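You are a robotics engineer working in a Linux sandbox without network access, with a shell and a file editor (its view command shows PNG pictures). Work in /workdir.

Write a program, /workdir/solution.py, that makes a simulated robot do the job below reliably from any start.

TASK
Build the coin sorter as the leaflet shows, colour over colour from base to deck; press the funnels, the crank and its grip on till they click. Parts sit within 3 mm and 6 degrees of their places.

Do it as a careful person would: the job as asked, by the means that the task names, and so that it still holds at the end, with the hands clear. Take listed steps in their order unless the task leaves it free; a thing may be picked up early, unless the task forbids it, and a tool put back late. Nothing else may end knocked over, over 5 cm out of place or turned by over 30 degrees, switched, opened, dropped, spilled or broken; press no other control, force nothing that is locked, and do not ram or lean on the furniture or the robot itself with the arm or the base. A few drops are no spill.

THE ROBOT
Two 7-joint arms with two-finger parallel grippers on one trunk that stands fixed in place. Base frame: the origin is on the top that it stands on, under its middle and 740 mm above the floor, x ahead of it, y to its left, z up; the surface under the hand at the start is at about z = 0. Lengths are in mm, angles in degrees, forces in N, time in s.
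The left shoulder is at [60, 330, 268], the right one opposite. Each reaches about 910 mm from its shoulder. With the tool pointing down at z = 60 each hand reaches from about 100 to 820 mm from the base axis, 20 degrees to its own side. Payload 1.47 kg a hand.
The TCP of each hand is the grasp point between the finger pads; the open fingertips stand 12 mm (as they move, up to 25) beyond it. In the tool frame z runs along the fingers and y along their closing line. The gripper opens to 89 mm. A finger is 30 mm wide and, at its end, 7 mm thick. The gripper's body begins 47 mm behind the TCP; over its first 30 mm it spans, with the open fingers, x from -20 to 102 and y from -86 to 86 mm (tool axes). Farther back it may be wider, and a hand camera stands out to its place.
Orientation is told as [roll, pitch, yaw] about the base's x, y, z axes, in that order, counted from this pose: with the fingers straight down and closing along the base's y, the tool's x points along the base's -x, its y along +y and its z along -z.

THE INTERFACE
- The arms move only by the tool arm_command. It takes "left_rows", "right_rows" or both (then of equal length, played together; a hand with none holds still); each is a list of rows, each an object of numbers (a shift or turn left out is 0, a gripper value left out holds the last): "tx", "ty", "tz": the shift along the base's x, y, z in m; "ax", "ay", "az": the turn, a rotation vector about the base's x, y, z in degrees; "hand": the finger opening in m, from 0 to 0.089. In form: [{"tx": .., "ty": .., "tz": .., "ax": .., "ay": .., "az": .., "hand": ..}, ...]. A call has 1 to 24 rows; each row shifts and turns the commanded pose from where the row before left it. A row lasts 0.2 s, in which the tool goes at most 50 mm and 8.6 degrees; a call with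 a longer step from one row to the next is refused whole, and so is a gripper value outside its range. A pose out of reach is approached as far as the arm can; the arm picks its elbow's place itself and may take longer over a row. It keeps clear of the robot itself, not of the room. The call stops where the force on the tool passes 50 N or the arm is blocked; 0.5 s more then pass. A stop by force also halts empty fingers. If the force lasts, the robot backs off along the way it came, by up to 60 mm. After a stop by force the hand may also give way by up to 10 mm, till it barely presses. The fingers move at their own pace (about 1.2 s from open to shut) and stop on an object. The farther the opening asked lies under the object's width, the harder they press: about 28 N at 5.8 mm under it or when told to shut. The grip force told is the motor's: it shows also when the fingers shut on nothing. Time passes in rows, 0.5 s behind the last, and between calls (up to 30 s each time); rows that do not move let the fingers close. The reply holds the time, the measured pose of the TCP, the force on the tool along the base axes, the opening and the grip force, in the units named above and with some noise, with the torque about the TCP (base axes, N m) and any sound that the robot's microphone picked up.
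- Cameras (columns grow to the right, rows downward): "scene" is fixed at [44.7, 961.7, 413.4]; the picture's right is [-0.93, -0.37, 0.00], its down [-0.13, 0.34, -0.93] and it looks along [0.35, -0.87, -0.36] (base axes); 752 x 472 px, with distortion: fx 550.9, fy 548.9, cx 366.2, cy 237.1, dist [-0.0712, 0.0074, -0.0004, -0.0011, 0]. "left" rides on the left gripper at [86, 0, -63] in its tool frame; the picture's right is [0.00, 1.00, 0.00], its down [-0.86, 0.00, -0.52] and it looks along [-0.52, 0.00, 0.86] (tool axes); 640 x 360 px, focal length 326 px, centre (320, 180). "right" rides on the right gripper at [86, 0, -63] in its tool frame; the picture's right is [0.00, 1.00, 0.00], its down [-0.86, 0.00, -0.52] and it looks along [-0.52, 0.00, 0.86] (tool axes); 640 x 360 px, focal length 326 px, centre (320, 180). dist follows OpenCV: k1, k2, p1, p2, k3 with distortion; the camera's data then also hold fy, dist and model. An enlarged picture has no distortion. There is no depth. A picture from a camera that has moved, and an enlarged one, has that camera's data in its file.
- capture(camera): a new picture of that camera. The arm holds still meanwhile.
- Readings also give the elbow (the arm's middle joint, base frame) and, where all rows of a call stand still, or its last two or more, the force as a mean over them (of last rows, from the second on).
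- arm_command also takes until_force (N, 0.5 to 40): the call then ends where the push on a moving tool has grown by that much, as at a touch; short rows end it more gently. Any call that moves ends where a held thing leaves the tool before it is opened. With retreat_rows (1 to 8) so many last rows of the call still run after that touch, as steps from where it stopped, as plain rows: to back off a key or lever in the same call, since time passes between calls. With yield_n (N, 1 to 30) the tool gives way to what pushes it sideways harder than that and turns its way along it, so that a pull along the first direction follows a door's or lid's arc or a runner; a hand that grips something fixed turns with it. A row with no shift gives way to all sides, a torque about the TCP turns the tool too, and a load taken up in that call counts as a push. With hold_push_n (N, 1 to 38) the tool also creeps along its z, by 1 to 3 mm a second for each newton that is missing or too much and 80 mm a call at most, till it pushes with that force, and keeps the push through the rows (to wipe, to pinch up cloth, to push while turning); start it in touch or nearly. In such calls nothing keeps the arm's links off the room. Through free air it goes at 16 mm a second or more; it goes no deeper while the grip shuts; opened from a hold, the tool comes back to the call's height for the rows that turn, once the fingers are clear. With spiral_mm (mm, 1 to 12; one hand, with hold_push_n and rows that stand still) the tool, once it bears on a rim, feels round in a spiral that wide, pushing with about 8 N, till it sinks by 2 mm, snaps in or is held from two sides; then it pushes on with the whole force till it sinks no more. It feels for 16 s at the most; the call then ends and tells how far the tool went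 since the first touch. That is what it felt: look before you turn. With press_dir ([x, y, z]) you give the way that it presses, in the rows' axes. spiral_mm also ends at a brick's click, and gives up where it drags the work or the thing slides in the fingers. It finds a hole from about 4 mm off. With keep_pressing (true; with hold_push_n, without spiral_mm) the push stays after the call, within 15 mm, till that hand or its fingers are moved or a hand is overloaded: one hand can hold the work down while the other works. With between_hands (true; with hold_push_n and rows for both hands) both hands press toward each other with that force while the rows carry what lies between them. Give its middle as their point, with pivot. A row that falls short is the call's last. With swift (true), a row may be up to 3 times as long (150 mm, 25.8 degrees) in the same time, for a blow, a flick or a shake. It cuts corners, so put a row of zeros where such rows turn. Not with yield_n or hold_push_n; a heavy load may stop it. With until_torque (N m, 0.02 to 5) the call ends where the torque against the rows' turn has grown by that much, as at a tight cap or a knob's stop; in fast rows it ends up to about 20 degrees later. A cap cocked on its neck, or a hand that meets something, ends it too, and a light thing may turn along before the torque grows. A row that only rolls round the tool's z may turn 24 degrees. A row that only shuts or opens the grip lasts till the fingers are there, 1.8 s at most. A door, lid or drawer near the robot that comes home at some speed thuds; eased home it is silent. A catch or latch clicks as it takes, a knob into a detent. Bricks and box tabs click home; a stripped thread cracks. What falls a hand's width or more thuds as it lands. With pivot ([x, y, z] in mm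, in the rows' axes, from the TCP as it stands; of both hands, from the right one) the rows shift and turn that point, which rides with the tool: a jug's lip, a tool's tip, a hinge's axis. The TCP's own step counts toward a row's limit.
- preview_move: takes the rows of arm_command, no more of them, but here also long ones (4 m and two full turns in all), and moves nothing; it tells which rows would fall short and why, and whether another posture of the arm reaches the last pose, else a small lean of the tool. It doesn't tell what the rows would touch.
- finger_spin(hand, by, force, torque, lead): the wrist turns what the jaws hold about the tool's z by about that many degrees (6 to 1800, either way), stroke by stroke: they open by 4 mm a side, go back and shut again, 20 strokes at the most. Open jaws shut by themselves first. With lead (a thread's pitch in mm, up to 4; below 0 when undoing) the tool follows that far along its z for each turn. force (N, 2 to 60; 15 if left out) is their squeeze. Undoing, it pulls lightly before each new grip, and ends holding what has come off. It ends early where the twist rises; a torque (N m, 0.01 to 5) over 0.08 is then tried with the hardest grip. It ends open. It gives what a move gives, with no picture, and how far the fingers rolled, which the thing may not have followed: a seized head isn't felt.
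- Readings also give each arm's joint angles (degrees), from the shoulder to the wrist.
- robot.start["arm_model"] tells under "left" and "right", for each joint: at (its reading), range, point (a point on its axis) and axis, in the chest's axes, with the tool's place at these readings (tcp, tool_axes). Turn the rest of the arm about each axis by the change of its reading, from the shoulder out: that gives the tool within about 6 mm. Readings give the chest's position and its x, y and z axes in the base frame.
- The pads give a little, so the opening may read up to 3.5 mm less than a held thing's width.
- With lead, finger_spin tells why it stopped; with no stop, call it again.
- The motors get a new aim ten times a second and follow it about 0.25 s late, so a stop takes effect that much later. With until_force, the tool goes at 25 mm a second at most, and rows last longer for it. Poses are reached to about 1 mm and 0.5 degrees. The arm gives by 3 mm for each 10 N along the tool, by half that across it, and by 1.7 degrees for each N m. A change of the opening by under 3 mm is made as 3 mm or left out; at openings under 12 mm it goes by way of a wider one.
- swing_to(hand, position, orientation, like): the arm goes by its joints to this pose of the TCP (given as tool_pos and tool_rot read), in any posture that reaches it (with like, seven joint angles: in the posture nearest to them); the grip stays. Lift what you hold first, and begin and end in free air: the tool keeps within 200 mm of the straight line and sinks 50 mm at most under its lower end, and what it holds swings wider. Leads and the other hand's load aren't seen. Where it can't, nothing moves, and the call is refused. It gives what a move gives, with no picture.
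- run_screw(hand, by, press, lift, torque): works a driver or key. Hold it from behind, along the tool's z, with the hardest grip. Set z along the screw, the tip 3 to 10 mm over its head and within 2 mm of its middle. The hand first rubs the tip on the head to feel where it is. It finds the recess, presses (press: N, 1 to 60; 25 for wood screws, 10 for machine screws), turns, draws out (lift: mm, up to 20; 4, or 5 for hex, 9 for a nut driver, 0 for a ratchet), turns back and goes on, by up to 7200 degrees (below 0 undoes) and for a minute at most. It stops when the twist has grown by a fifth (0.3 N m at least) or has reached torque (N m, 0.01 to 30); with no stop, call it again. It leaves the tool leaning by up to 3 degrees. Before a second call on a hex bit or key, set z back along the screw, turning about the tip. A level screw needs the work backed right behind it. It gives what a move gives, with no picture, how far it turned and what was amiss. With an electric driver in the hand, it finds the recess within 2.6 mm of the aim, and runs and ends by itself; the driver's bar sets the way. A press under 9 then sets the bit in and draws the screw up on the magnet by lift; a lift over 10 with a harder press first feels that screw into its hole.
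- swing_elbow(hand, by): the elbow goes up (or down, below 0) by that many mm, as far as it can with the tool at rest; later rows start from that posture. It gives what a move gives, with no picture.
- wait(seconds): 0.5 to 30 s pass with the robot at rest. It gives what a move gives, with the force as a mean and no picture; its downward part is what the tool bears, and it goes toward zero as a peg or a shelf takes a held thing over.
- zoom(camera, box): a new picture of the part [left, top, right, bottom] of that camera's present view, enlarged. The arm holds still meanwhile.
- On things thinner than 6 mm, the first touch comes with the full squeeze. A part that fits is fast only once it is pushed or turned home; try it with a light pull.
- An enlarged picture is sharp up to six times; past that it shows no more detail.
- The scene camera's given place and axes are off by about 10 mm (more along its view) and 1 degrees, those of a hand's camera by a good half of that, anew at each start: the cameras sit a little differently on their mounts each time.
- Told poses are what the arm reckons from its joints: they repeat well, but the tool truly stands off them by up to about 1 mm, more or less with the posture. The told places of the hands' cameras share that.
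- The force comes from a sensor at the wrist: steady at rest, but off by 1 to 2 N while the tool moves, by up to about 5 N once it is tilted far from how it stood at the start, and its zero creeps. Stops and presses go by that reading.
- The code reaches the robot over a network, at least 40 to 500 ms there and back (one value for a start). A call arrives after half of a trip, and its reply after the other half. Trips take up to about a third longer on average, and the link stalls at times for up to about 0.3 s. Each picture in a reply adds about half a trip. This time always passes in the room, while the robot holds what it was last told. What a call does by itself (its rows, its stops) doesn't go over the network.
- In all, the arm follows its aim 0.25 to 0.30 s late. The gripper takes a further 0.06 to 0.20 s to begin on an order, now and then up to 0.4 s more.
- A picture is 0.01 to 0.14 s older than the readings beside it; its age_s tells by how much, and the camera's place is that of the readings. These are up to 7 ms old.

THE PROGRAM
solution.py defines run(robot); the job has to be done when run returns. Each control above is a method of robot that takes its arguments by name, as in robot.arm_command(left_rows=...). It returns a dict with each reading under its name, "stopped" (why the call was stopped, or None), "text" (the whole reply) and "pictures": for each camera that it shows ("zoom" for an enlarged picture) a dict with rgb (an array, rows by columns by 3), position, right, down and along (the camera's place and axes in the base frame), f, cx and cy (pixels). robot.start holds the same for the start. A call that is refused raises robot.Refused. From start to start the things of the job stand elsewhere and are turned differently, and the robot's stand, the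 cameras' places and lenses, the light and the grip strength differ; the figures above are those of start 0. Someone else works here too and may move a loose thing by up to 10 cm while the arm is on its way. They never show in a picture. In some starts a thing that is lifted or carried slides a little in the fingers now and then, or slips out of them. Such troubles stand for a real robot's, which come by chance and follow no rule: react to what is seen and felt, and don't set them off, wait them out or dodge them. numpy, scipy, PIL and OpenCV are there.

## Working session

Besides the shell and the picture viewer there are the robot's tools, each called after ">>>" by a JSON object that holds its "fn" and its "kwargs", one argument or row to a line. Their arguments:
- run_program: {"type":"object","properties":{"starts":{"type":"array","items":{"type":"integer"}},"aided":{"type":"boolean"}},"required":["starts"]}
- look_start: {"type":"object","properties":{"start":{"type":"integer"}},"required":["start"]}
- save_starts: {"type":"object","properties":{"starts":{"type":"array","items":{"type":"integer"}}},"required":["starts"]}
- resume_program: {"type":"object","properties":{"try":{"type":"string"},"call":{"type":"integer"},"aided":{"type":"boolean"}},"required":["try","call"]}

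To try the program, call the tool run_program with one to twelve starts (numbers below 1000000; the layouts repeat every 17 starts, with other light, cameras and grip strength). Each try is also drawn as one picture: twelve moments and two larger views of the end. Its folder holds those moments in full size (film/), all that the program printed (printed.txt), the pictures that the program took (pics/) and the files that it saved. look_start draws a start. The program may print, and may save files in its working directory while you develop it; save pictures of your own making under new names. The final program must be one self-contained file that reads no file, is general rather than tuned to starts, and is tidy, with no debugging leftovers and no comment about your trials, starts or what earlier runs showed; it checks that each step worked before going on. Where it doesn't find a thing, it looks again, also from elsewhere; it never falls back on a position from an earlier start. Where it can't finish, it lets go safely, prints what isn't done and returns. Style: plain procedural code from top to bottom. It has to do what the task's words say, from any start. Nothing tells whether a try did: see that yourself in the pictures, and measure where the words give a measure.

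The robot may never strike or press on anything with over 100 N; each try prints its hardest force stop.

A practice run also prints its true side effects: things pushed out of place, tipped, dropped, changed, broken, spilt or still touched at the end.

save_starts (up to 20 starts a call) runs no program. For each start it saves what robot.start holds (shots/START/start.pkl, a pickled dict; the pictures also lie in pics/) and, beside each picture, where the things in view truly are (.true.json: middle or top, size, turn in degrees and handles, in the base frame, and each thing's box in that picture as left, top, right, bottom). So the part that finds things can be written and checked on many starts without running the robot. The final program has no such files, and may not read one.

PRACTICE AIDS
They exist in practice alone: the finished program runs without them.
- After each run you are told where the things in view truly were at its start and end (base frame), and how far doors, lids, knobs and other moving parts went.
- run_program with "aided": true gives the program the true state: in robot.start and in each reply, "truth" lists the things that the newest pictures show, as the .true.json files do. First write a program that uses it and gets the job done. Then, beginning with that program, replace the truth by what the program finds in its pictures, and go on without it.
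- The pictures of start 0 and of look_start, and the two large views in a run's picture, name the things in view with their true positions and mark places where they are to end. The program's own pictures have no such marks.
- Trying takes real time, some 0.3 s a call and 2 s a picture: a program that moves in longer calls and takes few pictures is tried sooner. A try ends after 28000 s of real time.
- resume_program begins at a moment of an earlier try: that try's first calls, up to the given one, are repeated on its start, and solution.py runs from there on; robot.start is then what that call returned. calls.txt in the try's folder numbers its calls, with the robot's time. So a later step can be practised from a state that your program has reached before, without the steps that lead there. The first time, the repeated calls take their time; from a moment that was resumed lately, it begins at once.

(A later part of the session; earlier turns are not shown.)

```bash
cd /workdir/dev; cat src/h_*.py src/i_*.py
```

```text
# ---------------------------------------------------------------- taking a part and putting it down

def follow(job, item, shot):
    """Correct a part's pose by a picture in which it should be about where it was, and tell whether it is."""
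    things, last = seen_things(job, item), item.pose
    quality, pose = settle(item, last, [shot], things, 2, paint=0.1)
    if quality < 0.65:
        near_by = find(item, [shot], things, area_around(middle_of(item), 15), heights=heights_for(item), in_view=0.3)
        quality, pose = max((quality + 0.05, pose), near_by, key=first)
    if note_pose(item, quality, pose) and max(pose_error(item, item.pose, last)) < 8:
        item.pose = aligned(item, item.pose, last)
        return True
    return False


def holds_load(job, arm):
    return max(arm.width - 4.5, 1.5) < opening_of(job, arm) < arm.width + 3


def close_on(job, item, plan):
    """Go to a part, correct the grasp by two pictures on the way down, and close the fingers on it."""
    arm, item.pose, plan.arm.width = plan.arm, plan.pose, plan.width
    travel(job, arm, plan.joints)
    set_fingers(job, arm, plan.width + PICK_PLAY)
    for _ in range(2):
        if not follow(job, item, photograph(job, arm, item)):
            if item.missing:
                job.refused.append(plan.joints)
            raise Setback(f'the {item.name} does not lie as it did')
        _, near, tool, _ = stations(item, item.pose, plan.grasp)
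        must_move(job, arm, near, until_force=8)
    item.missing = True
    if not move(job, arm, tool, stride=5, until_force=5) and norm((tool_of(job, arm) - tool)[:3, 3]) > 3:
        job.refused.append(plan.joints)
        raise Setback(f'the fingers met something on their way to the {item.name}')
    set_fingers(job, arm, 0)
    pause(job)
    if not holds_load(job, arm):
        raise Setback(f'the fingers did not close on the {item.name}')
    item.missing, item.origin = False, item.pose
    arm.load, arm.grasp = item, inverse(tool_of(job, arm)) @ item.pose
    arm.grasp[1, 3] += place(inverse(plan.grasp), item.middle)[1] - place(arm.grasp, item.middle)[1]


def take(job, item, plan):
    close_on(job, item, plan)
    arm, lifted = plan.arm, stations(item, item.pose, plan.grasp)[3]
    must_move(job, arm, shift(z=20) @ arm.aim, stride=5)
    must_move(job, arm, shift(z=lifted[2, 3] - arm.aim[2, 3]) @ arm.aim)


def carry(job, arm, goals, depth):
    """Bring the load high over the handiest of the goals, and tell which that is; None if none can be reached."""
    for _ in range(4):
        way = best_way(job, arm, arm.load, goals, inverse(arm.grasp), arm.width, depth)
        if way is None:
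            return None
        try:
            travel(job, arm, way[2])
            return way[1]
        except Setback:
            pause(job)
            if not holds_load(job, arm):
                raise
    return None


def measure_load(job, arm, shot):
    """Correct by a picture how the part sits in the fingers; it may have slid down or swung."""
    item, closing = arm.load, shot.tool[:3, 1]
    if not holds_load(job, arm):
        raise Setback(f'the {item.name} has slipped out')
    aside = unit(np.cross(closing, UP))
    axes, pivot = np.c_[aside, closing, np.cross(aside, closing)], place(inverse(item.pose) @ shot.tool, 12 * UP)
    # Slide, swing, slack, and by how much better the fit must be than that of the part at rest in the fingers.
    cases = [(0, 0, [0.3, 0.4, 0.3, 0.5, 0.5, 1.5], 0)]
    cases += [(slide, 0, [0.4, 0.4, 2, 0.5, 0.5, 1.5], 0.05) for slide in range(2, 21, 3)]
    cases += [(slide, swing, [2, 0.4, 2, 0.7, 3, 1.5], 0.15) for slide in (0, 6) for swing in (0, 8, -8, 18, -18)]
    best = 0.22, None
    for slide, swing, slack, handicap in cases:
        if best[0] + handicap < 0.85:
            guess = varied(item.pose, np.r_[-slide * UP, swing * closing], pivot)
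            pose, share = fit(item, guess, [shot], slack, axes=axes, widths=(10, 7, 5, 3, 2, 1.5))
            best = max(best, (share - handicap, pose), key=first)
    if best[1] is None:
        raise Setback(f'the {item.name} cannot be made out in the fingers')
    item.pose = best[1]
    arm.grasp = inverse(shot.tool) @ item.pose


def tool_for(arm, goal):
    """The pose of the tool that has its load at the goal, with the least turn from where it is."""
    return aligned(arm.load, goal, arm.load.pose) @ inverse(arm.grasp)


def let_go(job, arm):
    """Open the fingers and draw the hand back."""
    item, arm.load = arm.load, None
    set_fingers(job, arm, arm.width + RELEASE_PLAY)
    far, near, _, _ = stations(item, item.pose, inverse(arm.grasp))
    must_move(job, arm, near, stride=8)
    must_move(job, arm, far)


def lay_down(job, arm, goals):
    """Put the load down at one of the goals and let go; tell whether that could be done."""
    item, goal = arm.load, carry(job, arm, goals, 0)
    if goal is None:
        return False
    try:
        measure_load(job, arm, photograph(job, arm))
    except Setback:
        if not holds_load(job, arm):
            raise
    above, target = arm.aim, tool_for(arm, goal)
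    if move(job, arm, shift(z=25) @ target, until_force=6):
        move(job, arm, shift(z=-3) @ target, stride=2, until_force=3)
    if tool_of(job, arm)[2, 3] > target[2, 3] + 8 and holds_load(job, arm):
        must_move(job, arm, above, stride=10)
        return False
    let_go(job, arm)
    item.missing = not follow(job, item, photograph(job, arm, item))
    return True


def set_aside(job, item):
    """Move a part to where there is room to take it in another way; tell whether a way was found."""
    places = places_aside(job, item)
    plan = next(filter(None, (plan_transfer(job, item, goals, 0) for goals in places)), None)
    if plan is not None:
        take(job, item, plan)
        if not any(lay_down(job, plan.arm, goals) for goals in places):
            raise Setback(f'the {item.name} cannot be set aside')
    return plan is not None


# ---------------------------------------------------------------- putting a part in

def shift_built(job, anchor, pose):
    """Take a new pose for a part of the sorter; what is built on it goes along, and if it went far, all does."""
    change = pose @ inverse(anchor.pose)
    far = norm((pose - anchor.pose)[:3, 3]) > 8
    for item in job.built[0 if far else job.built.index(anchor):]:
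        item.pose = change @ item.pose


def measure_anchor(job, anchor, shots, guess=None):
    """Correct by pictures where a part of the sorter is, and tell whether it is about where it was, or at the guess."""
    things = seen_things(job, anchor) + [arm.load for arm in job.arms.values() if arm.load is not None]
    pose, share = fit(anchor, anchor.pose if guess is None else guess, shots, [3, 3, 0.4, 0.03, 0.03, 3], things,
                      widths=(8, 5, 3, 2, 1.5))
    if share > 0.45:
        shift_built(job, anchor, pose)
    return share > 0.45


def locate_anchor(job, arms, anchor):
    """Search for a part of the sorter round the place where it was; those on the deck's post can only have turned."""
    on_post, origin = anchor.kind in ('star wheel', 'crank'), anchor.pose[:3, 3]
    reach = 40 if on_post else 140
    for lean in (15, 30):
        shots = look_around(job, arms, origin, [(260 + reach, lean)] * 2, anchor, reach)
        if measure_anchor(job, anchor, shots):
            return
        quality, pose = find(anchor, shots, [], area_around(origin, reach), [LEVEL], origin[2:], in_view=0.4)
        if quality > 0.25 and not (on_post and norm(pose[:3, 3] - origin) > 8):
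            guess = shift(*pose[:2, 3], origin[2]) @ turn(2, yaw_of(aligned(anchor, pose, anchor.pose)))
            if measure_anchor(job, anchor, shots, guess):
                return
    raise Setback(f'the {anchor.name} is not to be found')


def bear(job, arm, zero, push):
    """Move the aim so that the tool bears down with this force and gives way to the side."""
    felt = force_of(job, arm) - zero - push * UP
    along = arm.aim[:3, 2]
    step = 0.17 * (felt + along * (along @ felt))
    move(job, arm, shift(*(step * min(1, 3 / max(norm(step), 1e-6)))) @ arm.aim)
    pause(job)


def push_home(job, arm, target, clicks, most):
    """Go down to the tool's pose at which the part is home, giving way to the side; tell by how much it stays above.

    While the tool does not sink, the push grows up to the force most.
    """
    pause(job)
    zero, job.sounds = force_of(job, arm), ''
    move(job, arm, shift(z=-1) @ target, stride=3, until_force=4)
    pause(job)
    push, stalled, before = 6, 0, np.inf
    for _ in range(40):
        felt, gap = (force_of(job, arm) - zero)[2], tool_of(job, arm)[2, 3] - target[2, 3]
        if 'snap' in job.sounds or (not clicks and gap < 1.5 and felt > 3) or stalled > 2 or gap < -4:
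            break
        if before - gap < 0.6:
            stalled += push == most
            push = min(push + 6, most)
        before = gap
        bear(job, arm, zero, push)
    if norm(force_of(job, arm) - zero) > 4:
        move(job, arm, shift(*(tool_of(job, arm) - arm.aim)[:3, 3]) @ arm.aim)
    return gap


def put_in(job, arm, step):
    """Line the load up over its place by a picture, put it in and let go."""
    item, anchor, lined_up = step.item, step.anchor, False
    for nudge in [(0, 0), (0, 0), (0, 0), *around(1.5, (0, 180, 90, 270))]:
        if not lined_up and carry(job, arm, same_poses(item, goal_of(step)), step.depth) is None:
            break
        must_move(job, arm, shift(z=step.depth + 22) @ tool_for(arm, goal_of(step)), until_force=8)
        shot = photograph(job, arm)
        measure_load(job, arm, shot)
        if other_way_round(item, item.pose, [shot]):
            arm.grasp, item.origin = arm.grasp @ end_over_end(item), item.origin @ end_over_end(item)
            raise Setback(f'the {item.name} is held upside down')
        lined_up = item.kind == 'deck' or measure_anchor(job, anchor, [shot])
        if not lined_up:
            must_move(job, arm, stations(item, item.pose, inverse(arm.grasp))[3])
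            locate_anchor(job, [arm], anchor)
            continue
        target = shift(*nudge) @ tool_for(arm, goal_of(step))
        must_move(job, arm, shift(z=step.depth + 14) @ target)
        gap = push_home(job, arm, target, step.clicks, 27 if step.clicks else 14)
        step.clicked |= step.clicks and 'snap' in job.sounds
        if step.clicked or -4 < gap < min(0.45 * step.depth, 4.5):
            return let_go(job, arm)
    raise Setback(f'the {item.name} does not go in')


def press(job, step):
    """Press a part that stands at its place down with the fingertips, till it clicks."""
    item = step.item
    opening, top = {'funnel': (34, 26), 'crank': (11, 12), 'grip': (0, 29.2)}[item.kind]
    ways = []
    for frame in turn(2, (0, 180)[:1 + bool(item.period)]):
        grasp = grasp_of(opening, top, 0, frame).pose
        for arm in free_arms(job):
            way = best_way(job, arm, item, same_poses(item, goal_of(step)), grasp, opening - PICK_PLAY)
            ways += [(way[0] + 30 * arm.resting, arm, grasp, *way[1:])] if way else []
    if not ways:
        raise Setback(f'the {item.name} cannot be reached to press it')
    _, arm, grasp, planned, joints = min(ways, key=first)
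    travel(job, arm, joints)
    set_fingers(job, arm, opening)
    if not follow(job, item, photograph(job, arm, item)):
        raise Setback(f'the {item.name} does not stand as it did')
    seat = shift(*item.pose[:2, 3] - planned[:2, 3]) @ planned
    far, near, tool, _ = stations(item, seat, grasp)
    must_move(job, arm, shift(z=5) @ near, until_force=8)
    push_home(job, arm, tool, True, 38)
    step.clicked |= 'snap' in job.sounds
    must_move(job, arm, far)
    return arm


def sits_right(job, step, shots):
    """Whether the pictures show the part at its place; its pose is set to what they show there."""
    item, goal, things = step.item, goal_of(step), seen_things(job, step.item)
    quality, pose = settle(item, goal, shots, things, 3)
    for rise in (step.depth / 2, step.depth) if quality < 0.65 else ():
        raised_quality, raised = settle(item, shift(z=rise) @ goal, shots, things, 3)
        if raised_quality > quality + 0.08:
            quality, pose = raised_quality, raised
    off, turned = pose_error(item, pose, goal)
    item.missing, item.pose = quality < FOUND, aligned(item, pose, goal)
    return not item.missing and off < 2.6 and turned < 4


def confirm(job, step, shots=()):
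    """Whether the part sits at its place, by the pictures or else by a closer look from two sides."""
    item = step.item
    if not (shots and measure_anchor(job, step.anchor, shots) and sits_right(job, step, shots)):
        item.missing, item.pose = False, goal_of(step)
        shots = look_around(job, free_arms(job), middle_of(item), [(240, 30)] * 2, item, margin=50)
        measure_anchor(job, step.anchor, shots)
        if not sits_right(job, step, shots):
            return False
    item.pose = goal_of(step)
    return True
# ---------------------------------------------------------------- the job

TRIES = 8


def withdraw(job, arm):
    """Rise clear of the parts; fingers that hold nothing for certain open first."""
    pause(job)
    arm.aim = tool_of(job, arm)
    if arm.load is not None and not holds_load(job, arm):
        arm.load.missing, arm.load = True, None
    if arm.load is None:
        if opening_of(job, arm) < arm.width + 5:
            set_fingers(job, arm, arm.width + PICK_PLAY)
        move(job, arm, arm.aim @ shift(z=-40))
    lowest = place(arm.aim, hand_balls(job, arm)[:, :3])[:, 2].min()
    move(job, arm, shift(z=max(CRUISING_HEIGHT - lowest, 30)) @ arm.aim)


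def put_back(job, arm):
    """Get rid of the load safely: where it came from, on a spare place, or on what is under the hand."""
    item = arm.load
    for goals in [same_poses(item, item.origin), *places_aside(job, item)]:
        if lay_down(job, arm, goals):
            return
    move(job, arm, shift(z=-underside(item, item.pose)) @ arm.aim, until_force=3)
    let_go(job, arm)
    item.missing = True


def free_hand(job, arm):
    """Get a hand clear of the parts and empty."""
    for _ in range(3):
        try:
            withdraw(job, arm)
            if arm.load is not None:
                put_back(job, arm)
            return
        except Setback as setback:
            print(f'Setback: {setback}.')


def fell_into_place(job, step):
    """Whether a part that went missing over its place stands in or on it."""
    item, last = step.item, step.item.pose
    if step.anchor in job.built and norm((last - goal_of(step))[:2, 3]) < 40:
        confirm(job, step)
        if item.missing:
            item.pose = last
    return not item.missing


def recover(job, setback):
    """After a setback, get the hands free and search for the parts that have gone missing."""
    print(f'Setback: {setback}.')
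    for arm in job.arms.values():
        if not arm.resting:
            free_hand(job, arm)
    try:
        for step in job.steps * 2:
            item = step.item
            if item.missing and item.pose is not None and not (fell_into_place(job, step) or locate(job, item)):
                item.pose = None
    except Setback as setback:
        print(f'Setback: {setback}.')


def look_over_base(job, kinds):
    """Measure the base anew; the parts of these kinds that do not sit right on it count as not built."""
    base = job.kit[0]
    shots = look_around(job, free_arms(job), middle_of(base), [(320, 25)] * 2, base, margin=15)
    if not measure_anchor(job, base, shots):
        locate_anchor(job, free_arms(job), base)
    for step in job.steps:
        if step.item.kind in kinds and not confirm(job, step, shots):
            job.built.remove(step.item)
            raise Setback(f'the {step.item.name} does not sit right')


def bring(job, step):
    """Take a part to its place, by way of a spare place if it cannot go there as it lies. Tells the arm."""
    item = step.item
    for _ in range(3):
        if item.missing and not locate(job, item):
            raise Setback(f'the {item.name} is not to be found')
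        plan = plan_step(job, step)
        if plan is not None:
            take(job, item, plan)
            put_in(job, plan.arm, step)
            return plan.arm
        if step.tries == 1 or not set_aside(job, item):
            break
    raise Setback(f'the {item.name} cannot be reached')


def stands_at_place(step):
    if step.item.missing:
        return False
    off, turned = pose_error(step.item, step.item.pose, goal_of(step))
    return off < 7 and turned < 12


def do_step(job, step):
    """Put a part in and make sure that it has clicked if it is to, or else that it sits right."""
    if step.item.kind == 'deck':
        look_over_base(job, ('funnel', 'pillar') if step.tries < 4 else ())
    seated = stands_at_place(step) and confirm(job, step)
    if not (seated or (step.clicks and stands_at_place(step))):
        arm = bring(job, step)
        seated = step.clicked or confirm(job, step, [photograph(job, arm)])
    if step.clicks and not (seated and step.clicked) and stands_at_place(step):
        arm = press(job, step)
        seated = step.clicked or (step.tries > 2 and confirm(job, step, [photograph(job, arm)]))
    if not seated:
        raise Setback(f'the {step.item.name} does not sit right')


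def make_room_ahead(job):
    """Set aside the parts near the base that the growing sorter would make hard to reach."""
    for step in (step for step in job.steps if step.anchor is not job.kit[0]):
        item = step.item
        for _ in range(3):
            try:
                if not item.missing and distance(job.kit[:1], middle_of(item), 150.0) < 150:
                    plan = plan_ahead(job, step)
                    if plan is None or plan.cost > 170:
                        set_aside(job, item)
                break
            except Setback as setback:
                recover(job, setback)


def count_as_built(job, step):
    step.item.missing, step.item.pose = False, goal_of(step)
    job.built.append(step.item)
    job.refused = []


def build(job):
    """Go through the leaflet's steps, stage by stage.

    Within a stage, a part that has fallen on the base comes first, and one that gives other trouble waits its turn.
    """
    def turn_of(step):
        fallen = not step.item.missing and distance(job.kit[:1], middle_of(step.item) * (1, 1, 0), 20.0) < 5
        return step.stage, step.tries - 2 * fallen

    while True:
        waiting = [step for step in job.steps if step.item not in job.built]
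        if not waiting:
            return
        step = min(waiting, key=turn_of)
        if step.tries == TRIES:
            raise Setback(f'the {step.item.name} could not be put in')
        step.tries += 1
        try:
            do_step(job, step)
            count_as_built(job, step)
        except Setback as setback:
            if step.clicked:
                count_as_built(job, step)
            recover(job, setback)


def turn_crank(job, angle):
    """Take the crank by its grip and turn it about the deck's post."""
    deck, _, star, _, grip = job.kit[-5:]
    changes = deck.pose @ turn(2, np.linspace(0, angle, int(abs(angle) / 8) + 2)[1:]) @ inverse(deck.pose)
    plan = plan_transfer(job, grip, changes[-1] @ same_poses(grip, grip.pose), 0)
    if plan is None:
        raise Setback('the grip cannot be reached')
    arm = plan.arm
    close_on(job, grip, plan)
    start, last = arm.aim, grip.pose
    for change in changes:
        move(job, arm, change @ start, stride=2, until_force=8)
    let_go(job, arm)
    grip.pose = last
    shift_built(job, star, changes[-1] @ star.pose)


def set_crank(job):
    """See that the star wheel and the crank point as the leaflet shows, turn them if not, and tell whether they do."""
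    deck, _, star, crank, grip = job.kit[-5:]
    for _ in range(TRIES):
        try:
            shots = look_around(job, free_arms(job), middle_of(star), [(290, 20)] * 2, deck, margin=15)
            for anchor in (deck, star, crank):
                if not measure_anchor(job, anchor, shots):
                    locate_anchor(job, free_arms(job), anchor)
            grip.missing, grip.pose = False, goal_of(job.steps[-1])
            astray = [yaw_of(inverse(deck.pose) @ item.pose) for item in (star, crank)]
            astray[0] -= 90 * round((astray[0] - astray[1]) / 90)
            if abs(np.mean(astray)) < 2.5:
                return np.abs(astray).max() < 6
            turn_crank(job, -np.mean(astray))
        except Setback as setback:
            print(f'Setback: {setback}.')
            for arm in job.arms.values():
                arm.load = None
                if not arm.resting:
                    free_hand(job, arm)
    return False


def run(robot):
    kit = make_kit()
    job = Record(robot=robot, readings=dict(robot.start), sounds='', room=make_room(), kit=kit, built=kit[:1],
                 steps=make_steps(kit), arms={name: make_arm(robot.start, name) for name in HANDS}, overview=[],
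                 refused=[], dice=np.random.default_rng(0))
    for arm in job.arms.values():
        arm.aim = tool_of(job, arm)
    not_done = []
    try:
        survey(job)
        make_room_ahead(job)
        build(job)
        if not set_crank(job):
            not_done.append('the crank does not point as the leaflet shows')
    except Setback as setback:
        print(f'Stopped: {setback}.')
    for arm in job.arms.values():
        try:
            park(job, arm)
        except Setback:
            free_hand(job, arm)
    for step in job.steps:
        if step.item not in job.built:
            not_done.append(f'the {step.item.name} is not in place')
        elif step.clicks and not step.clicked:
            not_done.append(f'the {step.item.name} has not clicked')
    print('Not done: ' + '; '.join(not_done) + '.' if not_done else 'The coin sorter is built.')
```

```bash
cd /workdir/dev; cat harness.py; cat rs.py; cat crop.py; cat mv.py; cat ed.py; cat build.sh
```

```text
# ---- dev harness
import pickle, time, copy, sys, traceback
np.set_printoptions(precision=1, suppress=True, linewidth=250)
LOG = open('log.txt', 'w', buffering=1)
DEV = Record(job=None, t=0, n=0, calls=0, depth=0, text='')
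def log(*a): print(f'{DEV.t:6.1f} #{DEV.calls:<4d}' + ' ' * DEV.depth, *a, file=LOG)
def brief(v):
    if isinstance(v, np.ndarray):
        if v.shape == (4, 4): return f'<{v[:3, 3]} z{(v[:3, 2] * 100).round().astype(int)} a{np.degrees(np.arctan2(v[1, 0], v[0, 0])):.1f}>'
        return str(v) if v.size < 10 else '[..]'
    if hasattr(v, 'name'): return v.name
    if hasattr(v, 'item') and hasattr(v, 'anchor'): return v.item.name
    if hasattr(v, 'rgb'): return f'shot{v.n}'
    if hasattr(v, 'joints'): return f'plan {v.arm.name} c{v.cost:.0f} tool {brief(v.pose @ v.grasp)} q{v.joints.round()}'
    if isinstance(v, (float, np.floating)): return f'{v:.2f}'
    if isinstance(v, (tuple, list)): return '(' + ','.join(map(brief, v[:8])) + ')' if len(v) < 9 else '(..)'
    return '' if isinstance(v, Record) else str(v)
def wrap(name, args=(), start=False, after=None, quiet=False):
    f = globals()[name]
    def g(*a, **k):
        t = time.process_time(); head = name + ' ' + ' '.join(brief(a[i]) for i in args if i < len(a))
        if start: log('>', head)
        DEV.depth += 1
        try: r = f(*a, **k)
        except Setback as e:
            DEV.depth -= 1; log(head, '!!', e); raise
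        DEV.depth -= 1; t = time.process_time() - t
        if quiet and r is None and DEV.depth > 1: return r
        if not start or r is not None or after: log(head, '=', brief(r), after(*a) if after else '', f'[{t:.0f}s]' if t > 2 else '')
        return r
    globals()[name] = g
_order = order
def order(job, control, **k):
    DEV.job = job; DEV.calls += 1
    try: r = _order(job, control, **k)
    except Setback as e:
        log('REFUSED', control, str(e.__context__)[:200], k.get('like') and np.array(k['like']).round()); raise
    DEV.t = r.get('time_s', DEV.t)
    extra = [l for l in r['text'].split('\n') if l and not l.startswith(('left_', 'right_', 'chest', 'head pan', 'time_s', 'left j', 'right j'))]
    text = ' / '.join(extra).replace('the force on the tool changed by as much as was asked', 'touch').split('; the commanded')
    if extra and control not in ('capture', 'zoom'): log('   |', control, text[0][:200], r.get('heard', '') if len(text) > 1 else '')
    return r
_photograph = photograph
def photograph(job, arm, *a, **k):
    s = _photograph(job, arm, *a, **k); DEV.n += 1; s.n = DEV.n
    pickle.dump(dict(arm=arm.name, mount=arm.mount, gains=arm.gains, tool=s.tool, focal=s.focal, centre=s.centre, opening=opening_of(job, arm),
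                     png=cv2.imencode('.png', s.rgb)[1], poses=[None if p.missing else p.pose for p in job.kit], room=[(t.name, t.pose) for t in job.room],
                     load=arm.load and job.kit.index(arm.load)), open(f'shot{s.n}.pkl', 'wb'))
    return s
_fit = fit
def fit(item, pose, shots, *a, **k):
    r = _fit(item, pose, shots, *a, **k); DEV.share = r[1]; DEV.fits = getattr(DEV, 'fits', 0) + 1
    return r
_bear = bear
def bear(job, arm, zero, push):
    log(f'  bear {push}: at', tool_of(job, arm)[:3, 3], 'aim', arm.aim[:3, 3], 'F', force_of(job, arm) - zero, 'w', opening_of(job, arm)); return _bear(job, arm, zero, push)
_measure_load = measure_load
def measure_load(job, arm, shot):
    g = arm.grasp; DEV.fits = 0
    try: _measure_load(job, arm, shot)
    finally:
        DEV.share = fit(arm.load, arm.load.pose, [shot], [.01] * 6, widths=(2, 1.5))[1]
        m = arm.load.middle; d = arm.grasp @ inverse(g)
        log(f'measure_load shot{shot.n} d', place(arm.grasp, m) - place(g, m), Rotation.from_matrix(d[:3, :3]).as_rotvec(degrees=True), f'share {DEV.share:.2f} fits {DEV.fits} w', opening_of(job, arm))
_settle = settle
def settle(*a, **k):
    r = _settle(*a, **k); DEV.q = r[0]; return r
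_note = note_pose
def note_pose(item, quality, pose):
    DEV.q = quality; return _note(item, quality, pose)
sh = lambda job, item, *a: f'{DEV.share:.2f} {brief(item.pose)}'
qu = lambda job, item, *a: f'q{DEV.q:.2f} {brief(item.pose)}'
_find = find
def find(item, shots, things, area=BENCH, *a, **k):
    t = time.process_time(); r = _find(item, shots, things, area, *a, **k)
    if np.ptp(area[:, 0]) > 40 and (item.kind != 'base' or len(shots) > 1): log('find', item.name, f'{shots[0].n}-{shots[-1].n}', brief(r), f'[{time.process_time() - t:.0f}s]')
    return r
wrap('calibrate', (1,), after=lambda job, arm, base: f'{DEV.share:.2f} {brief(base.pose)} mount {arm.mount[:3, 3]}')
wrap('inspect', (1,), after=lambda job, item: f'shot{DEV.n} ' + qu(job, item)); wrap('locate', (1,), True); wrap('plan_transfer', (1,), quiet=True); wrap('follow', (1, 2), after=qu)
wrap('measure_anchor', (1,), after=sh); wrap('push_home', (2,), after=lambda job, arm, *a: brief(tool_of(job, arm)) + job.sounds.strip())
wrap('sits_right', (1, 2), after=lambda job, step, s: f'q{DEV.q:.2f} off {(inverse(goal_of(step)) @ step.item.pose)[:3, 3]} {brief(pose_error(step.item, step.item.pose, goal_of(step)))}')
wrap('do_step', (1,), True); wrap('withdraw', (1,), True); wrap('carry', (1,), after=lambda job, arm, *a: f'{joints_of(job, arm).round()}')
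for name in ('set_aside', 'press', 'put_back', 'look_over_base', 'set_crank', 'turn_crank'): wrap(name, (1,), True)
wrap('fell_into_place', (1,), True); wrap('locate_anchor', (2,), True); wrap('spare_places', (1,)); wrap('check_loose_parts', (), after=lambda job, s: [i.name for i in job.kit if i.missing])
_run = run
def run(robot):
    t = time.time()
    try: _run(robot)
    except Exception:
        log(traceback.format_exc()); print('CRASH', traceback.format_exc()[-300:])
    log('end; cpu', round(time.process_time()), 'wall', round(time.time() - t))
from dv import *
import glob as _g
def rundir(n,s=None):
    g=_g.glob(f'/workdir/runs/{int(n):03d}_start{"*" if s is None else s}'); return g[0]
def getshot(d,n):
    D=pickle.load(open(f'{d}/shot{n}.pkl','rb'))
    arm=Record(name=D['arm'],mount=D['mount'],gains=D['gains'],load=None)
    kit=make_kit()
    for p,q in zip(kit,D['poses']): p.pose=q; p.missing=q is None
    room=make_room()
    for name,pose in D['room']:
        if name=='leaflet': L=make_leaflet(); L.pose=pose; L.missing=False; room.append(L)
    s=Record(arm=arm,rgb=cv2.imdecode(D['png'],1),tool=D['tool'],focal=D['focal'],centre=D['centre'],fingers=thing('fingers',finger_solids(D['opening']),D['tool']),layers={},kit=kit,room=room,n=n,D=D)
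    return s
def named(s,name): return next(p for p in s.kit if p.name==name)
def others(s,item): return [p for p in s.kit+s.room if p.pose is not None and p is not item and p.name!='bounds']
def offjob(run,st,n,built=1):
    d=rundir(run,st); last=getshot(d,n); S=[getshot(d,k) for k in range(1,9)]
    cal={}
    for k in range(18,n+1)[::-1]:
        s=getshot(d,k); cal.setdefault(s.arm.name,s.arm)
    for k in range(9,19)[::-1]:
        s=getshot(d,k); cal.setdefault(s.arm.name,s.arm)
    for s in S: s.arm=cal[s.arm.name]
    start=pickle.load(open('/workdir/shots/0/start.pkl','rb'))
    room=[thing('leaflet',t.solids,t.pose) if t.name=='leaflet' else t for t in last.room]
    room+=[thing('holder', [lathe([(10, 0), (17, 0), (17, 21), (10, 21)])], p) for nm,p in last.D['room'] if nm=='holder']
    job=Record(readings=dict(start),room=room,kit=last.kit,built=last.kit[:built],steps=make_steps(last.kit),arms={n:make_arm(start,n) for n in HANDS},overview=S,refused=[],dice=np.random.default_rng(0))
    for arm in job.arms.values():
        spot = shift(330, 1.25 * arm.shoulder[1] + 90 * (arm.shoulder[1] < 0), 350)
        arm.rest=min(filter(None,[best_posture(job, arm, [spot @ turn(2, yaw) @ FINGERS_DOWN]) for yaw in range(0, 360, 30)]), key=first)[1]
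    return job
if __name__=='__main__':
    a=sys.argv[1:]; raw='-r' in a; a=[x for x in a if x!='-r']; d=rundir(*a[0].split(':')); ims=[]
    for n in a[1:]:
        s=getshot(d,int(n)); K=[p for p in s.kit if p.pose is not None]
        im=s.rgb.copy() if raw else cv2.resize(draw(s,K,things=K),None,fx=.5,fy=.5,interpolation=cv2.INTER_AREA)
        cv2.putText(im,n,(4,16),0,.5,(255,255,0),1); ims.append(im)
    mont(ims,'/tmp/v.png',2)
from rs import *
ims=[]
for a in sys.argv[2:]:
    r,s,n=a.split(':'); sh=getshot(rundir(r,s),int(n)); it=named(sh,sys.argv[1]) if sh.D['load'] is None else sh.kit[sh.D['load']]
    P=project(sh,place(it.pose,it.skin)); c=P.mean(0); h=max(np.ptp(P,axis=0).max()*.75,20)
    M=np.array([[160/h,0,160-c[0]*160/h],[0,160/h,160-c[1]*160/h]]); im=cv2.warpAffine(sh.rgb,M,(320,320),flags=cv2.INTER_CUBIC)
    cv2.putText(im,a,(4,16),0,.5,(255,255,0),1); ims.append(im)
mont(ims,'/tmp/v.png',4)
from rs import *
ims=[]; raw='-r' in sys.argv
for a in [x for x in sys.argv[1:] if x!='-r']:
    r,s,n=a.split(':'); sh=getshot(rundir(r,s),int(n)); K=[p for p in sh.kit if p.pose is not None]
    im=sh.rgb.copy() if raw else cv2.resize(draw(sh,K,things=K),None,fx=.5,fy=.5,interpolation=cv2.INTER_AREA)
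    cv2.putText(im,a,(4,16),0,.5,(255,255,0),1); ims.append(im)
mont(ims,'/tmp/v.png',2)
def sub(p,a,b,n=1):
    p='/workdir/dev/'+p if '/' in p or p=='harness.py' else __import__('glob').glob(f'/workdir/dev/src/{p}_*.py')[0]
    s=open(p).read(); assert s.count(a)>=1,(p,a); open(p,'w').write(s.replace(a,b) if n==0 else s.replace(a,b,n))
def putdef(p,name,text):
    import re,glob
    p=glob.glob(f'/workdir/dev/src/{p}_*.py')[0]; s=open(p).read()
    m=re.search(rf'^def {name}\(.*?(?=^\S|\Z)',s,re.S|re.M); i=m.start()
    m2=re.search(r'^\S',s[i+4:],re.M); m2=re.search(r'\n\n\n(?=\S)',s[i:]); j=i+m2.start()+3 if m2 else len(s)
    open(p,'w').write((s[:i]+(text.strip('\n')+'\n\n\n' if text.strip() else '')+s[j:]).rstrip('\n')+'\n')
#!/bin/bash
# usage: build.sh [extra files]; concatenates src into ../solution.py
cd /workdir/dev
python - "$@" <<'P'
import glob,sys
parts=[open(f).read().strip('\n') for f in sorted(glob.glob('src/*.py'))+sys.argv[1:]]
open('../solution.py','w').write('\n\n\n'.join(parts)+'\n')
P
python -m py_compile ../solution.py && wc -l ../solution.py
```

```bash
cd /workdir/runs/018_start110; ls | head -20; wc -l log.txt; grep -n "grip" log.txt | cut -c1-220 | tail -60
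```

```text
calls.txt
film
film.png
log.txt
pics
printed.txt
shot1.pkl
shot10.pkl
shot100.pkl
shot101.pkl
shot102.pkl
shot103.pkl
shot104.pkl
shot105.pkl
shot106.pkl
shot107.pkl
shot108.pkl
shot109.pkl
shot11.pkl
shot110.pkl
432 log.txt
368:1944.2 #994   check_loose_parts  = None ['grip'] 
369:1944.2 #994   find grip 180-187 (0.35,<[227.5 222.1 122.5] z[ 14 -98  11] a7.9>) [22s]
370:1978.3 #1000  inspect grip = False shot189 q0.16 <[227.5 222.1 122.5] z[ 14 -98  11] a97.9> [2s]
371:1978.3 #1000  find grip 180-187 (0.32,<[121.5 -57.9  39.5] z[100  -6   0] a86.5>) [22s]
372:2049.2 #1026  check_loose_parts  = None ['grip'] 
373:2049.2 #1026  find grip 190-197 (0.03,<[365.3 147.5  31.7] z[ 41 -91   0] a24.5>) [23s]
374:2049.2 #1026 locate grip = False  [89s]
375:2049.2 #1026 > do_step grip
376:2049.2 #1026  > locate grip
377:2114.8 #1052   check_loose_parts  = None ['grip'] 
378:2114.8 #1052   find grip 198-205 (0.71,<[154.9 -62.8  11.1] z[-100   -3    0] a-88.5>) [21s]
379:2151.4 #1059   inspect grip = True shot207 q0.46 <[155.  -62.7  10.5] z[-100    0    0] a-0.2> 
380:2151.4 #1059  locate grip = True  [27s]
381:2151.4 #1059  plan_transfer grip = plan left c138 tool <[137.5 -62.7  27.5] z[   0    0 -100] a-0.2> q[ 39. -10.  39. 138.   8.  51.  72.]  
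382:2162.8 #1064  follow grip shot208 = True q0.83 <[155.4 -62.8  11.1] z[-100    1    0] a179.7> 
383:2169.7 #1067  follow grip shot209 = False q0.05 <[155.4 -62.8  11.1] z[-100    1    0] a179.7> 
384:2169.7 #1067 do_step grip !! the grip does not lie as it did
386:2174.8 #1070 > fell_into_place grip
387:2174.8 #1070 fell_into_place grip = False  
388:2174.8 #1070 > locate grip
389:2185.7 #1077  check_loose_parts  = None ['grip'] 
390:2185.7 #1077  find grip 210-211 (0.74,<[154.9 -62.9  11.3] z[-100    1    0] a89.5>) [2s]
391:2201.8 #1084  inspect grip = True shot213 q0.46 <[154.7 -62.9  10.5] z[-100    0    0] a-0.3> [2s]
392:2201.8 #1084 locate grip = True  [5s]
393:2201.8 #1084 > do_step grip
394:2201.8 #1084  plan_transfer grip = plan left c138 tool <[137.2 -62.9  27.5] z[   0    0 -100] a-0.3> q[ 55.  -9.  24. 138.   5.  51.  75.]  
395:2211.2 #1088  follow grip shot214 = True q0.80 <[155.6 -62.7  11.2] z[-100    1    0] a179.7> 
396:2218.2 #1091  follow grip shot215 = False q0.05 <[155.6 -62.7  11.2] z[-100    1    0] a179.7> 
397:2218.2 #1091 do_step grip !! the grip does not lie as it did
399:2223.4 #1094 > fell_into_place grip
400:2223.4 #1094 fell_into_place grip = False  
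401:2223.4 #1094 > locate grip
402:2233.9 #1100  check_loose_parts  = None ['grip'] 
403:2233.9 #1100  find grip 216-217 (0.61,<[154.9 -62.3  12.5] z[-100    0    0] a-89.8>) [2s]
404:2247.9 #1106  inspect grip = True shot219 q0.50 <[154.6 -62.9  10.5] z[-100    0    0] a-0.0> [2s]
405:2247.9 #1106 locate grip = True  [5s]
406:2247.9 #1106 > do_step grip
407:2247.9 #1106  plan_transfer grip = plan left c139 tool <[137.1 -62.8  27.5] z[   0    0 -100] a180.0> q[ 94.  -8. -15. 138.  -3.  50. -99.]  
408:2254.8 #1110  follow grip shot220 = True q0.93 <[154.  -62.4  10.9] z[-100    0    0] a-0.0> 
409:2261.9 #1113  follow grip shot221 = False q0.16 <[154.  -62.4  10.9] z[-100    0    0] a-0.0> 
410:2261.9 #1113 do_step grip !! the grip does not lie as it did
412:2266.7 #1116 > fell_into_place grip
413:2266.7 #1116 fell_into_place grip = False  
414:2266.7 #1116 > locate grip
415:2277.5 #1122  check_loose_parts  = None ['grip'] 
416:2277.5 #1122  find grip 222-223 (0.68,<[126.8 -62.3  11.1] z[100   3   0] a91.6>) [1s]
417:2289.1 #1128  inspect grip = True shot225 q0.44 <[154.9 -62.5  10.5] z[-100    0    0] a-0.1> [2s]
418:2289.1 #1128 locate grip = True  [5s]
419:2289.1 #1128 > do_step grip
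420:2289.1 #1128  plan_transfer grip = plan left c140 tool <[137.4 -62.5  27.5] z[   0    0 -100] a-0.1> q[ 95.  -8. -16. 138.  -3.  50.  81.]  
421:2297.3 #1132  follow grip shot226 = True q0.80 <[155.7 -62.6  11.3] z[-100    1    0] a179.9> 
422:2304.4 #1135  follow grip shot227 = False q0.05 <[155.7 -62.6  11.3] z[-100    1    0] a179.9> 
423:2304.4 #1135 do_step grip !! the grip does not lie as it did
425:2309.2 #1138 > fell_into_place grip
426:2309.2 #1138 fell_into_place grip = False  
427:2309.2 #1138 > locate grip
428:2319.5 #1144  check_loose_parts  = None ['grip'] 
429:2319.5 #1144  find grip 228-229 (0.72,<[154.7 -62.7  11.5] z[-100    1    0] a-90.4>) [2s]
430:2332.0 #1150  inspect grip = True shot231 q0.54 <[154.9 -62.7  10.5] z[-100    1    0] a179.7> [2s]
431:2332.0 #1150 locate grip = True  [5s]
```

```bash
cd /workdir/runs/018_start110; sed -n 322,370p log.txt | cut -c1-200; cd /workdir/dev; OMP_NUM_THREADS=1 python mv.py 18:110:208 18:110:209 18:110:220 18:110:221
```

```text
1506.6 #811   check_loose_parts  = None ['grip'] 
1506.6 #811   find grip 132-133 (0.47,<[154.6 -62.4  11.7] z[-100    0    0] a-89.9>) [1s]
1520.1 #817   inspect grip = False shot135 q0.42 <[154.6 -62.4  11.7] z[-100    0    0] a0.1> 
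1520.1 #817   find grip 132-133 (0.35,<[155.4 -54.1  25.7] z[-100   -1    0] a-89.2>) [2s]
1534.7 #823   inspect grip = False shot137 q0.09 <[155.4 -54.1  25.7] z[-100   -1    0] a0.8> [3s]
1534.7 #823   find grip 132-133 (0.30,<[252.6  69.  126.7] z[-99 -14   0] a-82.1>) [2s]
1583.4 #851   check_loose_parts  = None ['grip'] 
1583.4 #851   find grip 138-145 (0.30,<[365.6 193.7 122.4] z[   8 -100    0] a4.7>) [24s]
1655.1 #877   check_loose_parts  = None ['grip'] 
1655.1 #877   find grip 146-153 (0.38,<[150.8 -64.7  20.1] z[  0   0 100] a-11.2>) [25s]
1691.8 #883   inspect grip = False shot155 q0.00 <[150.8 -64.7  20.1] z[  0   0 100] a-11.2> 
1691.8 #883   find grip 146-153 (0.02,<[375.  121.1  31.4] z[-40  92   0] a-156.5>) [25s]
1691.8 #883  locate grip = False  [97s]
1691.8 #883  > do_step grip
1691.8 #883   > locate grip
1757.2 #909    check_loose_parts  = None ['grip'] 
1757.2 #909    find grip 156-163 (0.71,<[154.5 -63.3  11.2] z[-100    1    0] a-90.6>) [23s]
1796.0 #916    inspect grip = True shot165 q0.46 <[154.5 -62.8  10.5] z[-100    0    0] a-0.2> 
1796.0 #916   locate grip = True  [29s]
1796.0 #916   plan_transfer grip = plan left c131 tool <[137.  -62.7  27.5] z[   0    0 -100] a179.8> q[  54.   -9.   24.  138.    5.   51. -105.]  
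1803.1 #920   follow grip shot166 = True q0.93 <[154.4 -62.7  11.2] z[-100    0    0] a-0.2> 
1810.1 #923   follow grip shot167 = False q0.20 <[154.4 -62.7  11.2] z[-100    0    0] a-0.2> 
1810.1 #923  do_step grip !! the grip does not lie as it did
1810.1 #923  > withdraw left
1814.9 #926  > fell_into_place grip
1814.9 #926  fell_into_place grip = False  
1814.9 #926  > locate grip
1826.7 #932   check_loose_parts  = None ['grip'] 
1826.7 #932   find grip 168-169 (0.56,<[155.  -62.9  12.3] z[-100    0    0] a-90.0>) [2s]
1840.5 #938   inspect grip = True shot171 q0.45 <[154.7 -62.7  10.5] z[-100    0    0] a-0.2> [2s]
1840.5 #938  locate grip = True  [5s]
1840.5 #938  > do_step grip
1840.5 #938   plan_transfer grip = plan left c134 tool <[137.2 -62.6  27.5] z[   0    0 -100] a179.8> q[  75.   -8.    4.  138.    1.   50. -102.]  
1847.0 #942   follow grip shot172 = True q0.67 <[154.3 -62.8  11. ] z[-100    0    0] a-0.2> 
1854.3 #945   follow grip shot173 = False q0.15 <[154.3 -62.8  11. ] z[-100    0    0] a-0.2> 
1854.3 #945  do_step grip !! the grip does not lie as it did
1854.3 #945  > withdraw left
1859.2 #948  > fell_into_place grip
1859.2 #948  fell_into_place grip = False  
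1859.2 #948  > locate grip
1870.2 #954   check_loose_parts  = None ['grip'] 
1870.2 #954   find grip 174-175 (0.70,<[155.2 -62.9  11.2] z[-100    1    1] a-90.9>) [1s]
1883.0 #960   inspect grip = False shot177 q0.42 <[155.2 -62.9  11.2] z[-100    1    1] a-0.8> 
1883.0 #960   find grip 174-175 (0.41,<[157.7 -56.4  24.4] z[-99  10   0] a-95.9>) [1s]
1897.5 #966   inspect grip = False shot179 q0.09 <[157.7 -56.4  24.4] z[-99  10   0] a-5.9> [3s]
1897.5 #966   find grip 174-175 (0.26,<[233.3  99.1 126.8] z[-15  99   0] a-171.2>) [2s]
1944.2 #994   check_loose_parts  = None ['grip'] 
1944.2 #994   find grip 180-187 (0.35,<[227.5 222.1 122.5] z[ 14 -98  11] a7.9>) [22s]
1978.3 #1000  inspect grip = False shot189 q0.16 <[227.5 222.1 122.5] z[ 14 -98  11] a97.9> [2s]
```

View /tmp/v.png

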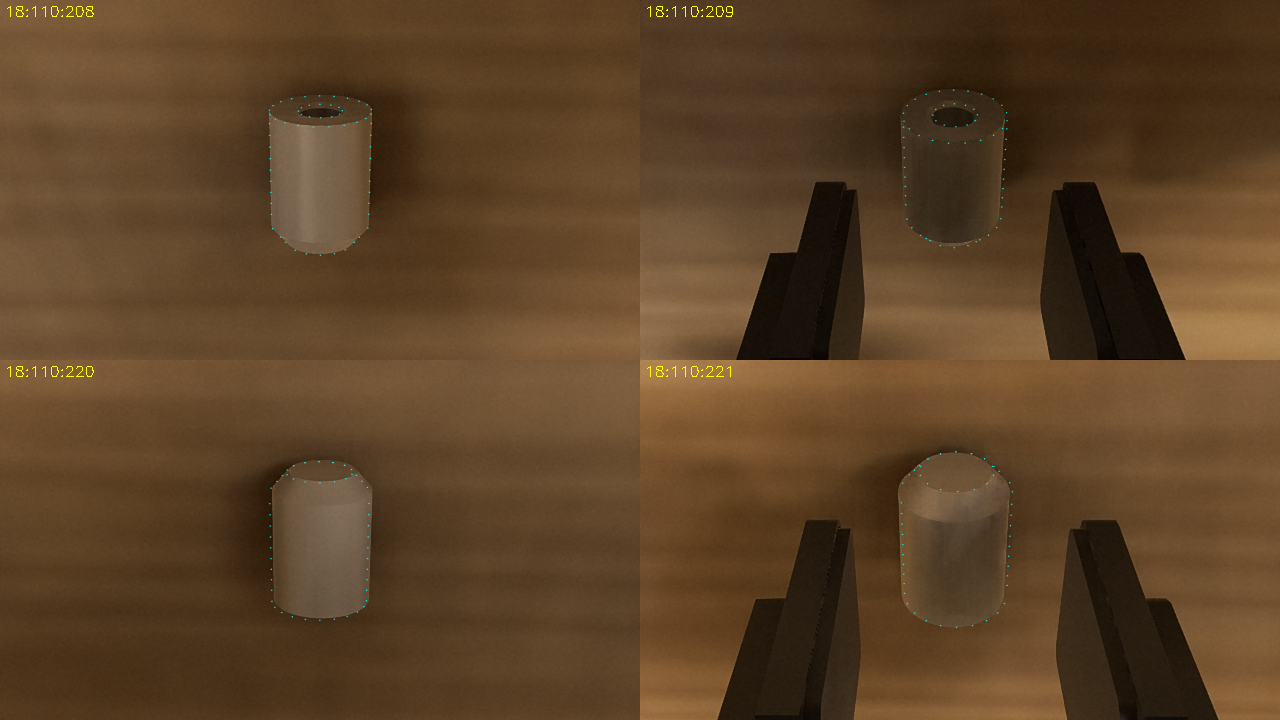

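```bash
cd /workdir/runs/018_start110; grep -n "grip" log.txt | sed -n 1,45p | cut -c1-200
```

```text
20: 111.1 #59   find grip 1-8 (0.61,<[517.6 245.9  29.3] z[   0    0 -100] a0.0>) [13s]
25: 193.2 #90   inspect grip = True shot28 q0.69 <[517.8 247.   29.2] z[   0    0 -100] a-1.1> 
28: 193.2 #90   plan_transfer grip = None  
29: 193.2 #90   > set_aside grip
30: 193.2 #90    spare_places grip = ([ 460. -360.    0.],[ 380. -360.    0.],[ 280. -360.    0.],[140. -60.   0.],[500. 180.   0.],[500. 100.   0.])  
31: 193.2 #90    plan_transfer grip = None  
32: 193.2 #90    plan_transfer grip = plan left c239 tool <[512.2 227.5  32.5] z[ 20  68 -71] a-106.1> q[ 53.  22. -10. 110. -37.  75. -45.]  
33: 205.0 #94    follow grip shot29 = True q0.75 <[517.1 246.6  29.2] z[   0    0 -100] a73.9> 
34: 212.8 #97    follow grip shot30 = True q0.76 <[517.7 246.5  29.2] z[   0    0 -100] a73.9> 
39: 245.3 #114   follow grip shot32 = True q0.81 <[155.2 -62.5  11.3] z[-100    1   -1] a2.4> 
40: 245.3 #114  set_aside grip = True  [3s]
286:1156.3 #673  > do_step grip
287:1156.3 #673   plan_transfer grip = plan left c136 tool <[137.6 -62.4  28.2] z[   1    0 -100] a-0.3> q[ 72.  -8.   7. 138.   1.  50.  78.]  
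288:1162.7 #677   follow grip shot94 = True q0.68 <[155.5 -62.8  11.2] z[-100    1   -1] a2.6> 
289:1169.7 #680   follow grip shot95 = False q0.05 <[155.5 -62.8  11.2] z[-100    1   -1] a2.6> 
290:1169.7 #680  do_step grip !! the grip does not lie as it did
292:1174.5 #683  > fell_into_place grip
293:1174.5 #683  fell_into_place grip = False  
294:1174.5 #683  > locate grip
295:1184.5 #689   check_loose_parts  = None ['grip'] 
296:1184.5 #689   find grip 96-97 (0.62,<[125.6 -62.6  12.1] z[100   0   0] a90.0>) [1s]
297:1197.7 #695   inspect grip = False shot99 q0.42 <[125.6 -62.6  12.1] z[100   0   0] a-0.0> [2s]
298:1197.7 #695   find grip 96-97 (0.45,<[156.  -54.7  26.7] z[-100    1    0] a-90.7>) [1s]
299:1211.8 #701   inspect grip = False shot101 q0.09 <[156.  -54.7  26.7] z[-100    1    0] a-0.7> [3s]
300:1211.8 #701   find grip 96-97 (0.30,<[182.5  -0.9 128.2] z[-99  14   0] a-97.8>) [2s]
301:1262.0 #730   check_loose_parts  = None ['grip'] 
302:1262.0 #730   find grip 102-109 (0.34,<[227.5 221.7 122.5] z[ 14 -98  12] a8.3>) [24s]
303:1298.0 #736   inspect grip = False shot111 q0.18 <[227.5 221.7 122.5] z[ 14 -98  12] a98.4> [2s]
304:1298.0 #736   find grip 102-109 (0.24,<[369.8 150.2 111.4] z[  0   0 100] a-0.7>) [25s]
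305:1370.9 #762   check_loose_parts  = None ['grip'] 
306:1370.9 #762   find grip 112-119 (0.03,<[311.2 121.   31.4] z[-89 -46   0] a-62.4>) [24s]
307:1370.9 #762  locate grip = False  [95s]
308:1370.9 #762  > do_step grip
309:1370.9 #762   > locate grip
310:1437.0 #788    check_loose_parts  = None ['grip'] 
311:1437.0 #788    find grip 120-127 (0.72,<[154.9 -62.4  11.3] z[-100   -4    0] a-87.9>) [23s]
312:1476.1 #795    inspect grip = True shot129 q0.48 <[154.7 -62.8  10.5] z[-100    0    0] a0.1> 
313:1476.1 #795   locate grip = True  [30s]
314:1476.1 #795   plan_transfer grip = plan left c131 tool <[137.2 -62.8  27.5] z[   0    0 -100] a-179.9> q[  37.  -11.   41.  137.    9.   51. -108.]  
315:1482.6 #799   follow grip shot130 = True q0.81 <[154.6 -62.7  11.2] z[-100    0    0] a0.1> 
316:1489.7 #802   follow grip shot131 = False q0.08 <[154.6 -62.7  11.2] z[-100    0    0] a0.1> 
317:1489.7 #802  do_step grip !! the grip does not lie as it did
319:1494.8 #805  > fell_into_place grip
320:1494.8 #805  fell_into_place grip = False  
321:1494.8 #805  > locate grip
```

```bash
cd /workdir/runs/018_start102; n=$(grep -n "> do_step crank" log.txt | head -1 | cut -d: -f1); tail -n +$n log.txt | grep -v "bear " | cut -c1-200 | head -75
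```

```text
 998.7 #649  > do_step crank
 998.7 #649   plan_transfer crank = plan left c45 tool <[391.7 305.5  33.4] z[   0    0 -100] a-5.7> q[ 31. -24. -26. 150. -13.  53.   9.]  
1003.1 #653   follow crank shot105 = True q0.86 <[389.3 305.4   7.7] z[  0   0 100] a-6.3> 
1009.0 #656   follow crank shot106 = True q0.83 <[389.3 304.8   8.1] z[  0   0 100] a-6.2> 
1021.2 #664   carry left = <[345.9  89.7 158.5] z[  0   0 100] a-89.8> [ 65. -19. -22. 136.  -8.  62. -43.] 
1023.1 #667   measure_load shot107 d [-0.2 -0.4  0. ] [-0.   0.2 -0.6] share 0.87 fits 2 w 22.0
1023.1 #667   measure_anchor star wheel = True 0.83 <[346.7  88.9 114.1] z[  0   0 100] a-89.7> 
1037.5 #680       | arm_command heard: snap 
1039.4 #682   push_home <[346.6  85.7 185.5] z[   0    0 -100] a-90.4> = -0.89 <[346.8  85.7 184.5] z[   0    0 -100] a-90.3>snap 
1043.2 #685  > do_step grip
1043.2 #685   plan_transfer grip = None  
1043.2 #685  do_step grip !! the grip cannot be reached
1043.2 #685  > withdraw left
1046.6 #688  > do_step grip
1046.6 #688   plan_transfer grip = None  
1046.6 #688   > set_aside grip
1046.6 #688    spare_places grip = ([ 480. -380.    0.],[ 280. -360.    0.],[ 180. -160.    0.],[360. 560.   0.],[280. 580.   0.],[440. 560.   0.])  
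1046.6 #688   set_aside grip = False  
1046.6 #688  do_step grip !! the grip cannot be reached
1046.6 #688  > withdraw left
1050.5 #691  > do_step grip
1050.5 #691   plan_transfer grip = None  
1050.5 #691   > set_aside grip
1050.5 #691    spare_places grip = ([ 480. -380.    0.],[ 280. -360.    0.],[ 180. -160.    0.],[360. 560.   0.],[280. 580.   0.],[440. 560.   0.])  
1050.5 #691   set_aside grip = False  
1050.5 #691  do_step grip !! the grip cannot be reached
1050.5 #691  > withdraw left
1054.4 #694  > do_step grip
1054.4 #694   plan_transfer grip = None  
1054.4 #694   > set_aside grip
1054.4 #694    spare_places grip = ([ 480. -380.    0.],[ 280. -360.    0.],[ 180. -160.    0.],[360. 560.   0.],[280. 580.   0.],[440. 560.   0.])  
1054.4 #694   set_aside grip = False  
1054.4 #694  do_step grip !! the grip cannot be reached
1054.4 #694  > withdraw left
1058.3 #697  > do_step grip
1058.3 #697   plan_transfer grip = None  
1058.3 #697   > set_aside grip
1058.3 #697    spare_places grip = ([ 480. -380.    0.],[ 280. -360.    0.],[ 180. -160.    0.],[360. 560.   0.],[280. 580.   0.],[440. 560.   0.])  
1058.3 #697   set_aside grip = False  
1058.3 #697  do_step grip !! the grip cannot be reached
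1058.3 #697  > withdraw left
1062.1 #700      | arm_command left hand out of reach, approached as far as the arm can: row 2 (row 2: the arm is stretched; short by 6.0 mm and 0.0 degrees) 
1062.1 #700  > do_step grip
1062.1 #700   plan_transfer grip = None  
1062.1 #700   > set_aside grip
1062.1 #700    spare_places grip = ([ 480. -380.    0.],[ 280. -360.    0.],[ 180. -160.    0.],[360. 560.   0.],[280. 580.   0.],[440. 560.   0.])  
1062.1 #700   set_aside grip = False  
1062.1 #700  do_step grip !! the grip cannot be reached
1062.1 #700  > withdraw left
1064.6 #702      | arm_command left hand out of reach, approached as far as the arm can: row 1 (row 1: the arm is stretched; short by 20.0 mm and 0.0 degrees) 
1065.5 #703      | arm_command left hand out of reach, approached as far as the arm can: row 1 (row 1: the arm is stretched; short by 15.0 mm and 0.0 degrees) 
1065.5 #703  > do_step grip
1065.5 #703   plan_transfer grip = None  
1065.5 #703   > set_aside grip
1065.5 #703    spare_places grip = ([ 480. -380.    0.],[ 280. -360.    0.],[ 180. -160.    0.],[360. 560.   0.],[280. 580.   0.],[440. 560.   0.])  
1065.5 #703   set_aside grip = False  
1065.5 #703  do_step grip !! the grip cannot be reached
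1065.5 #703  > withdraw left
1068.1 #705      | arm_command left hand out of reach, approached as far as the arm can: row 1 (row 1: the arm is stretched; short by 13.0 mm and 0.0 degrees) 
1068.9 #706      | arm_command left hand out of reach, approached as far as the arm can: row 1 (row 1: the arm is stretched; short by 14.0 mm and 0.0 degrees) 
1068.9 #706  > do_step grip
1068.9 #706   plan_transfer grip = None  
1068.9 #706   > set_aside grip
1068.9 #706    spare_places grip = ([ 480. -380.    0.],[ 280. -360.    0.],[ 180. -160.    0.],[360. 560.   0.],[280. 580.   0.],[440. 560.   0.])  
1068.9 #706   set_aside grip = False  
1068.9 #706  do_step grip !! the grip cannot be reached
1068.9 #706  > withdraw left
1071.4 #708      | arm_command left hand out of reach, approached as far as the arm can: row 1 (row 1: the arm is stretched; short by 20.0 mm and 0.0 degrees) 
1072.2 #709      | arm_command left hand out of reach, approached as far as the arm can: row 1 (row 1: the arm is stretched; short by 15.0 mm and 0.0 degrees) 
1075.3 #710  end; cpu 203 wall 1505
```

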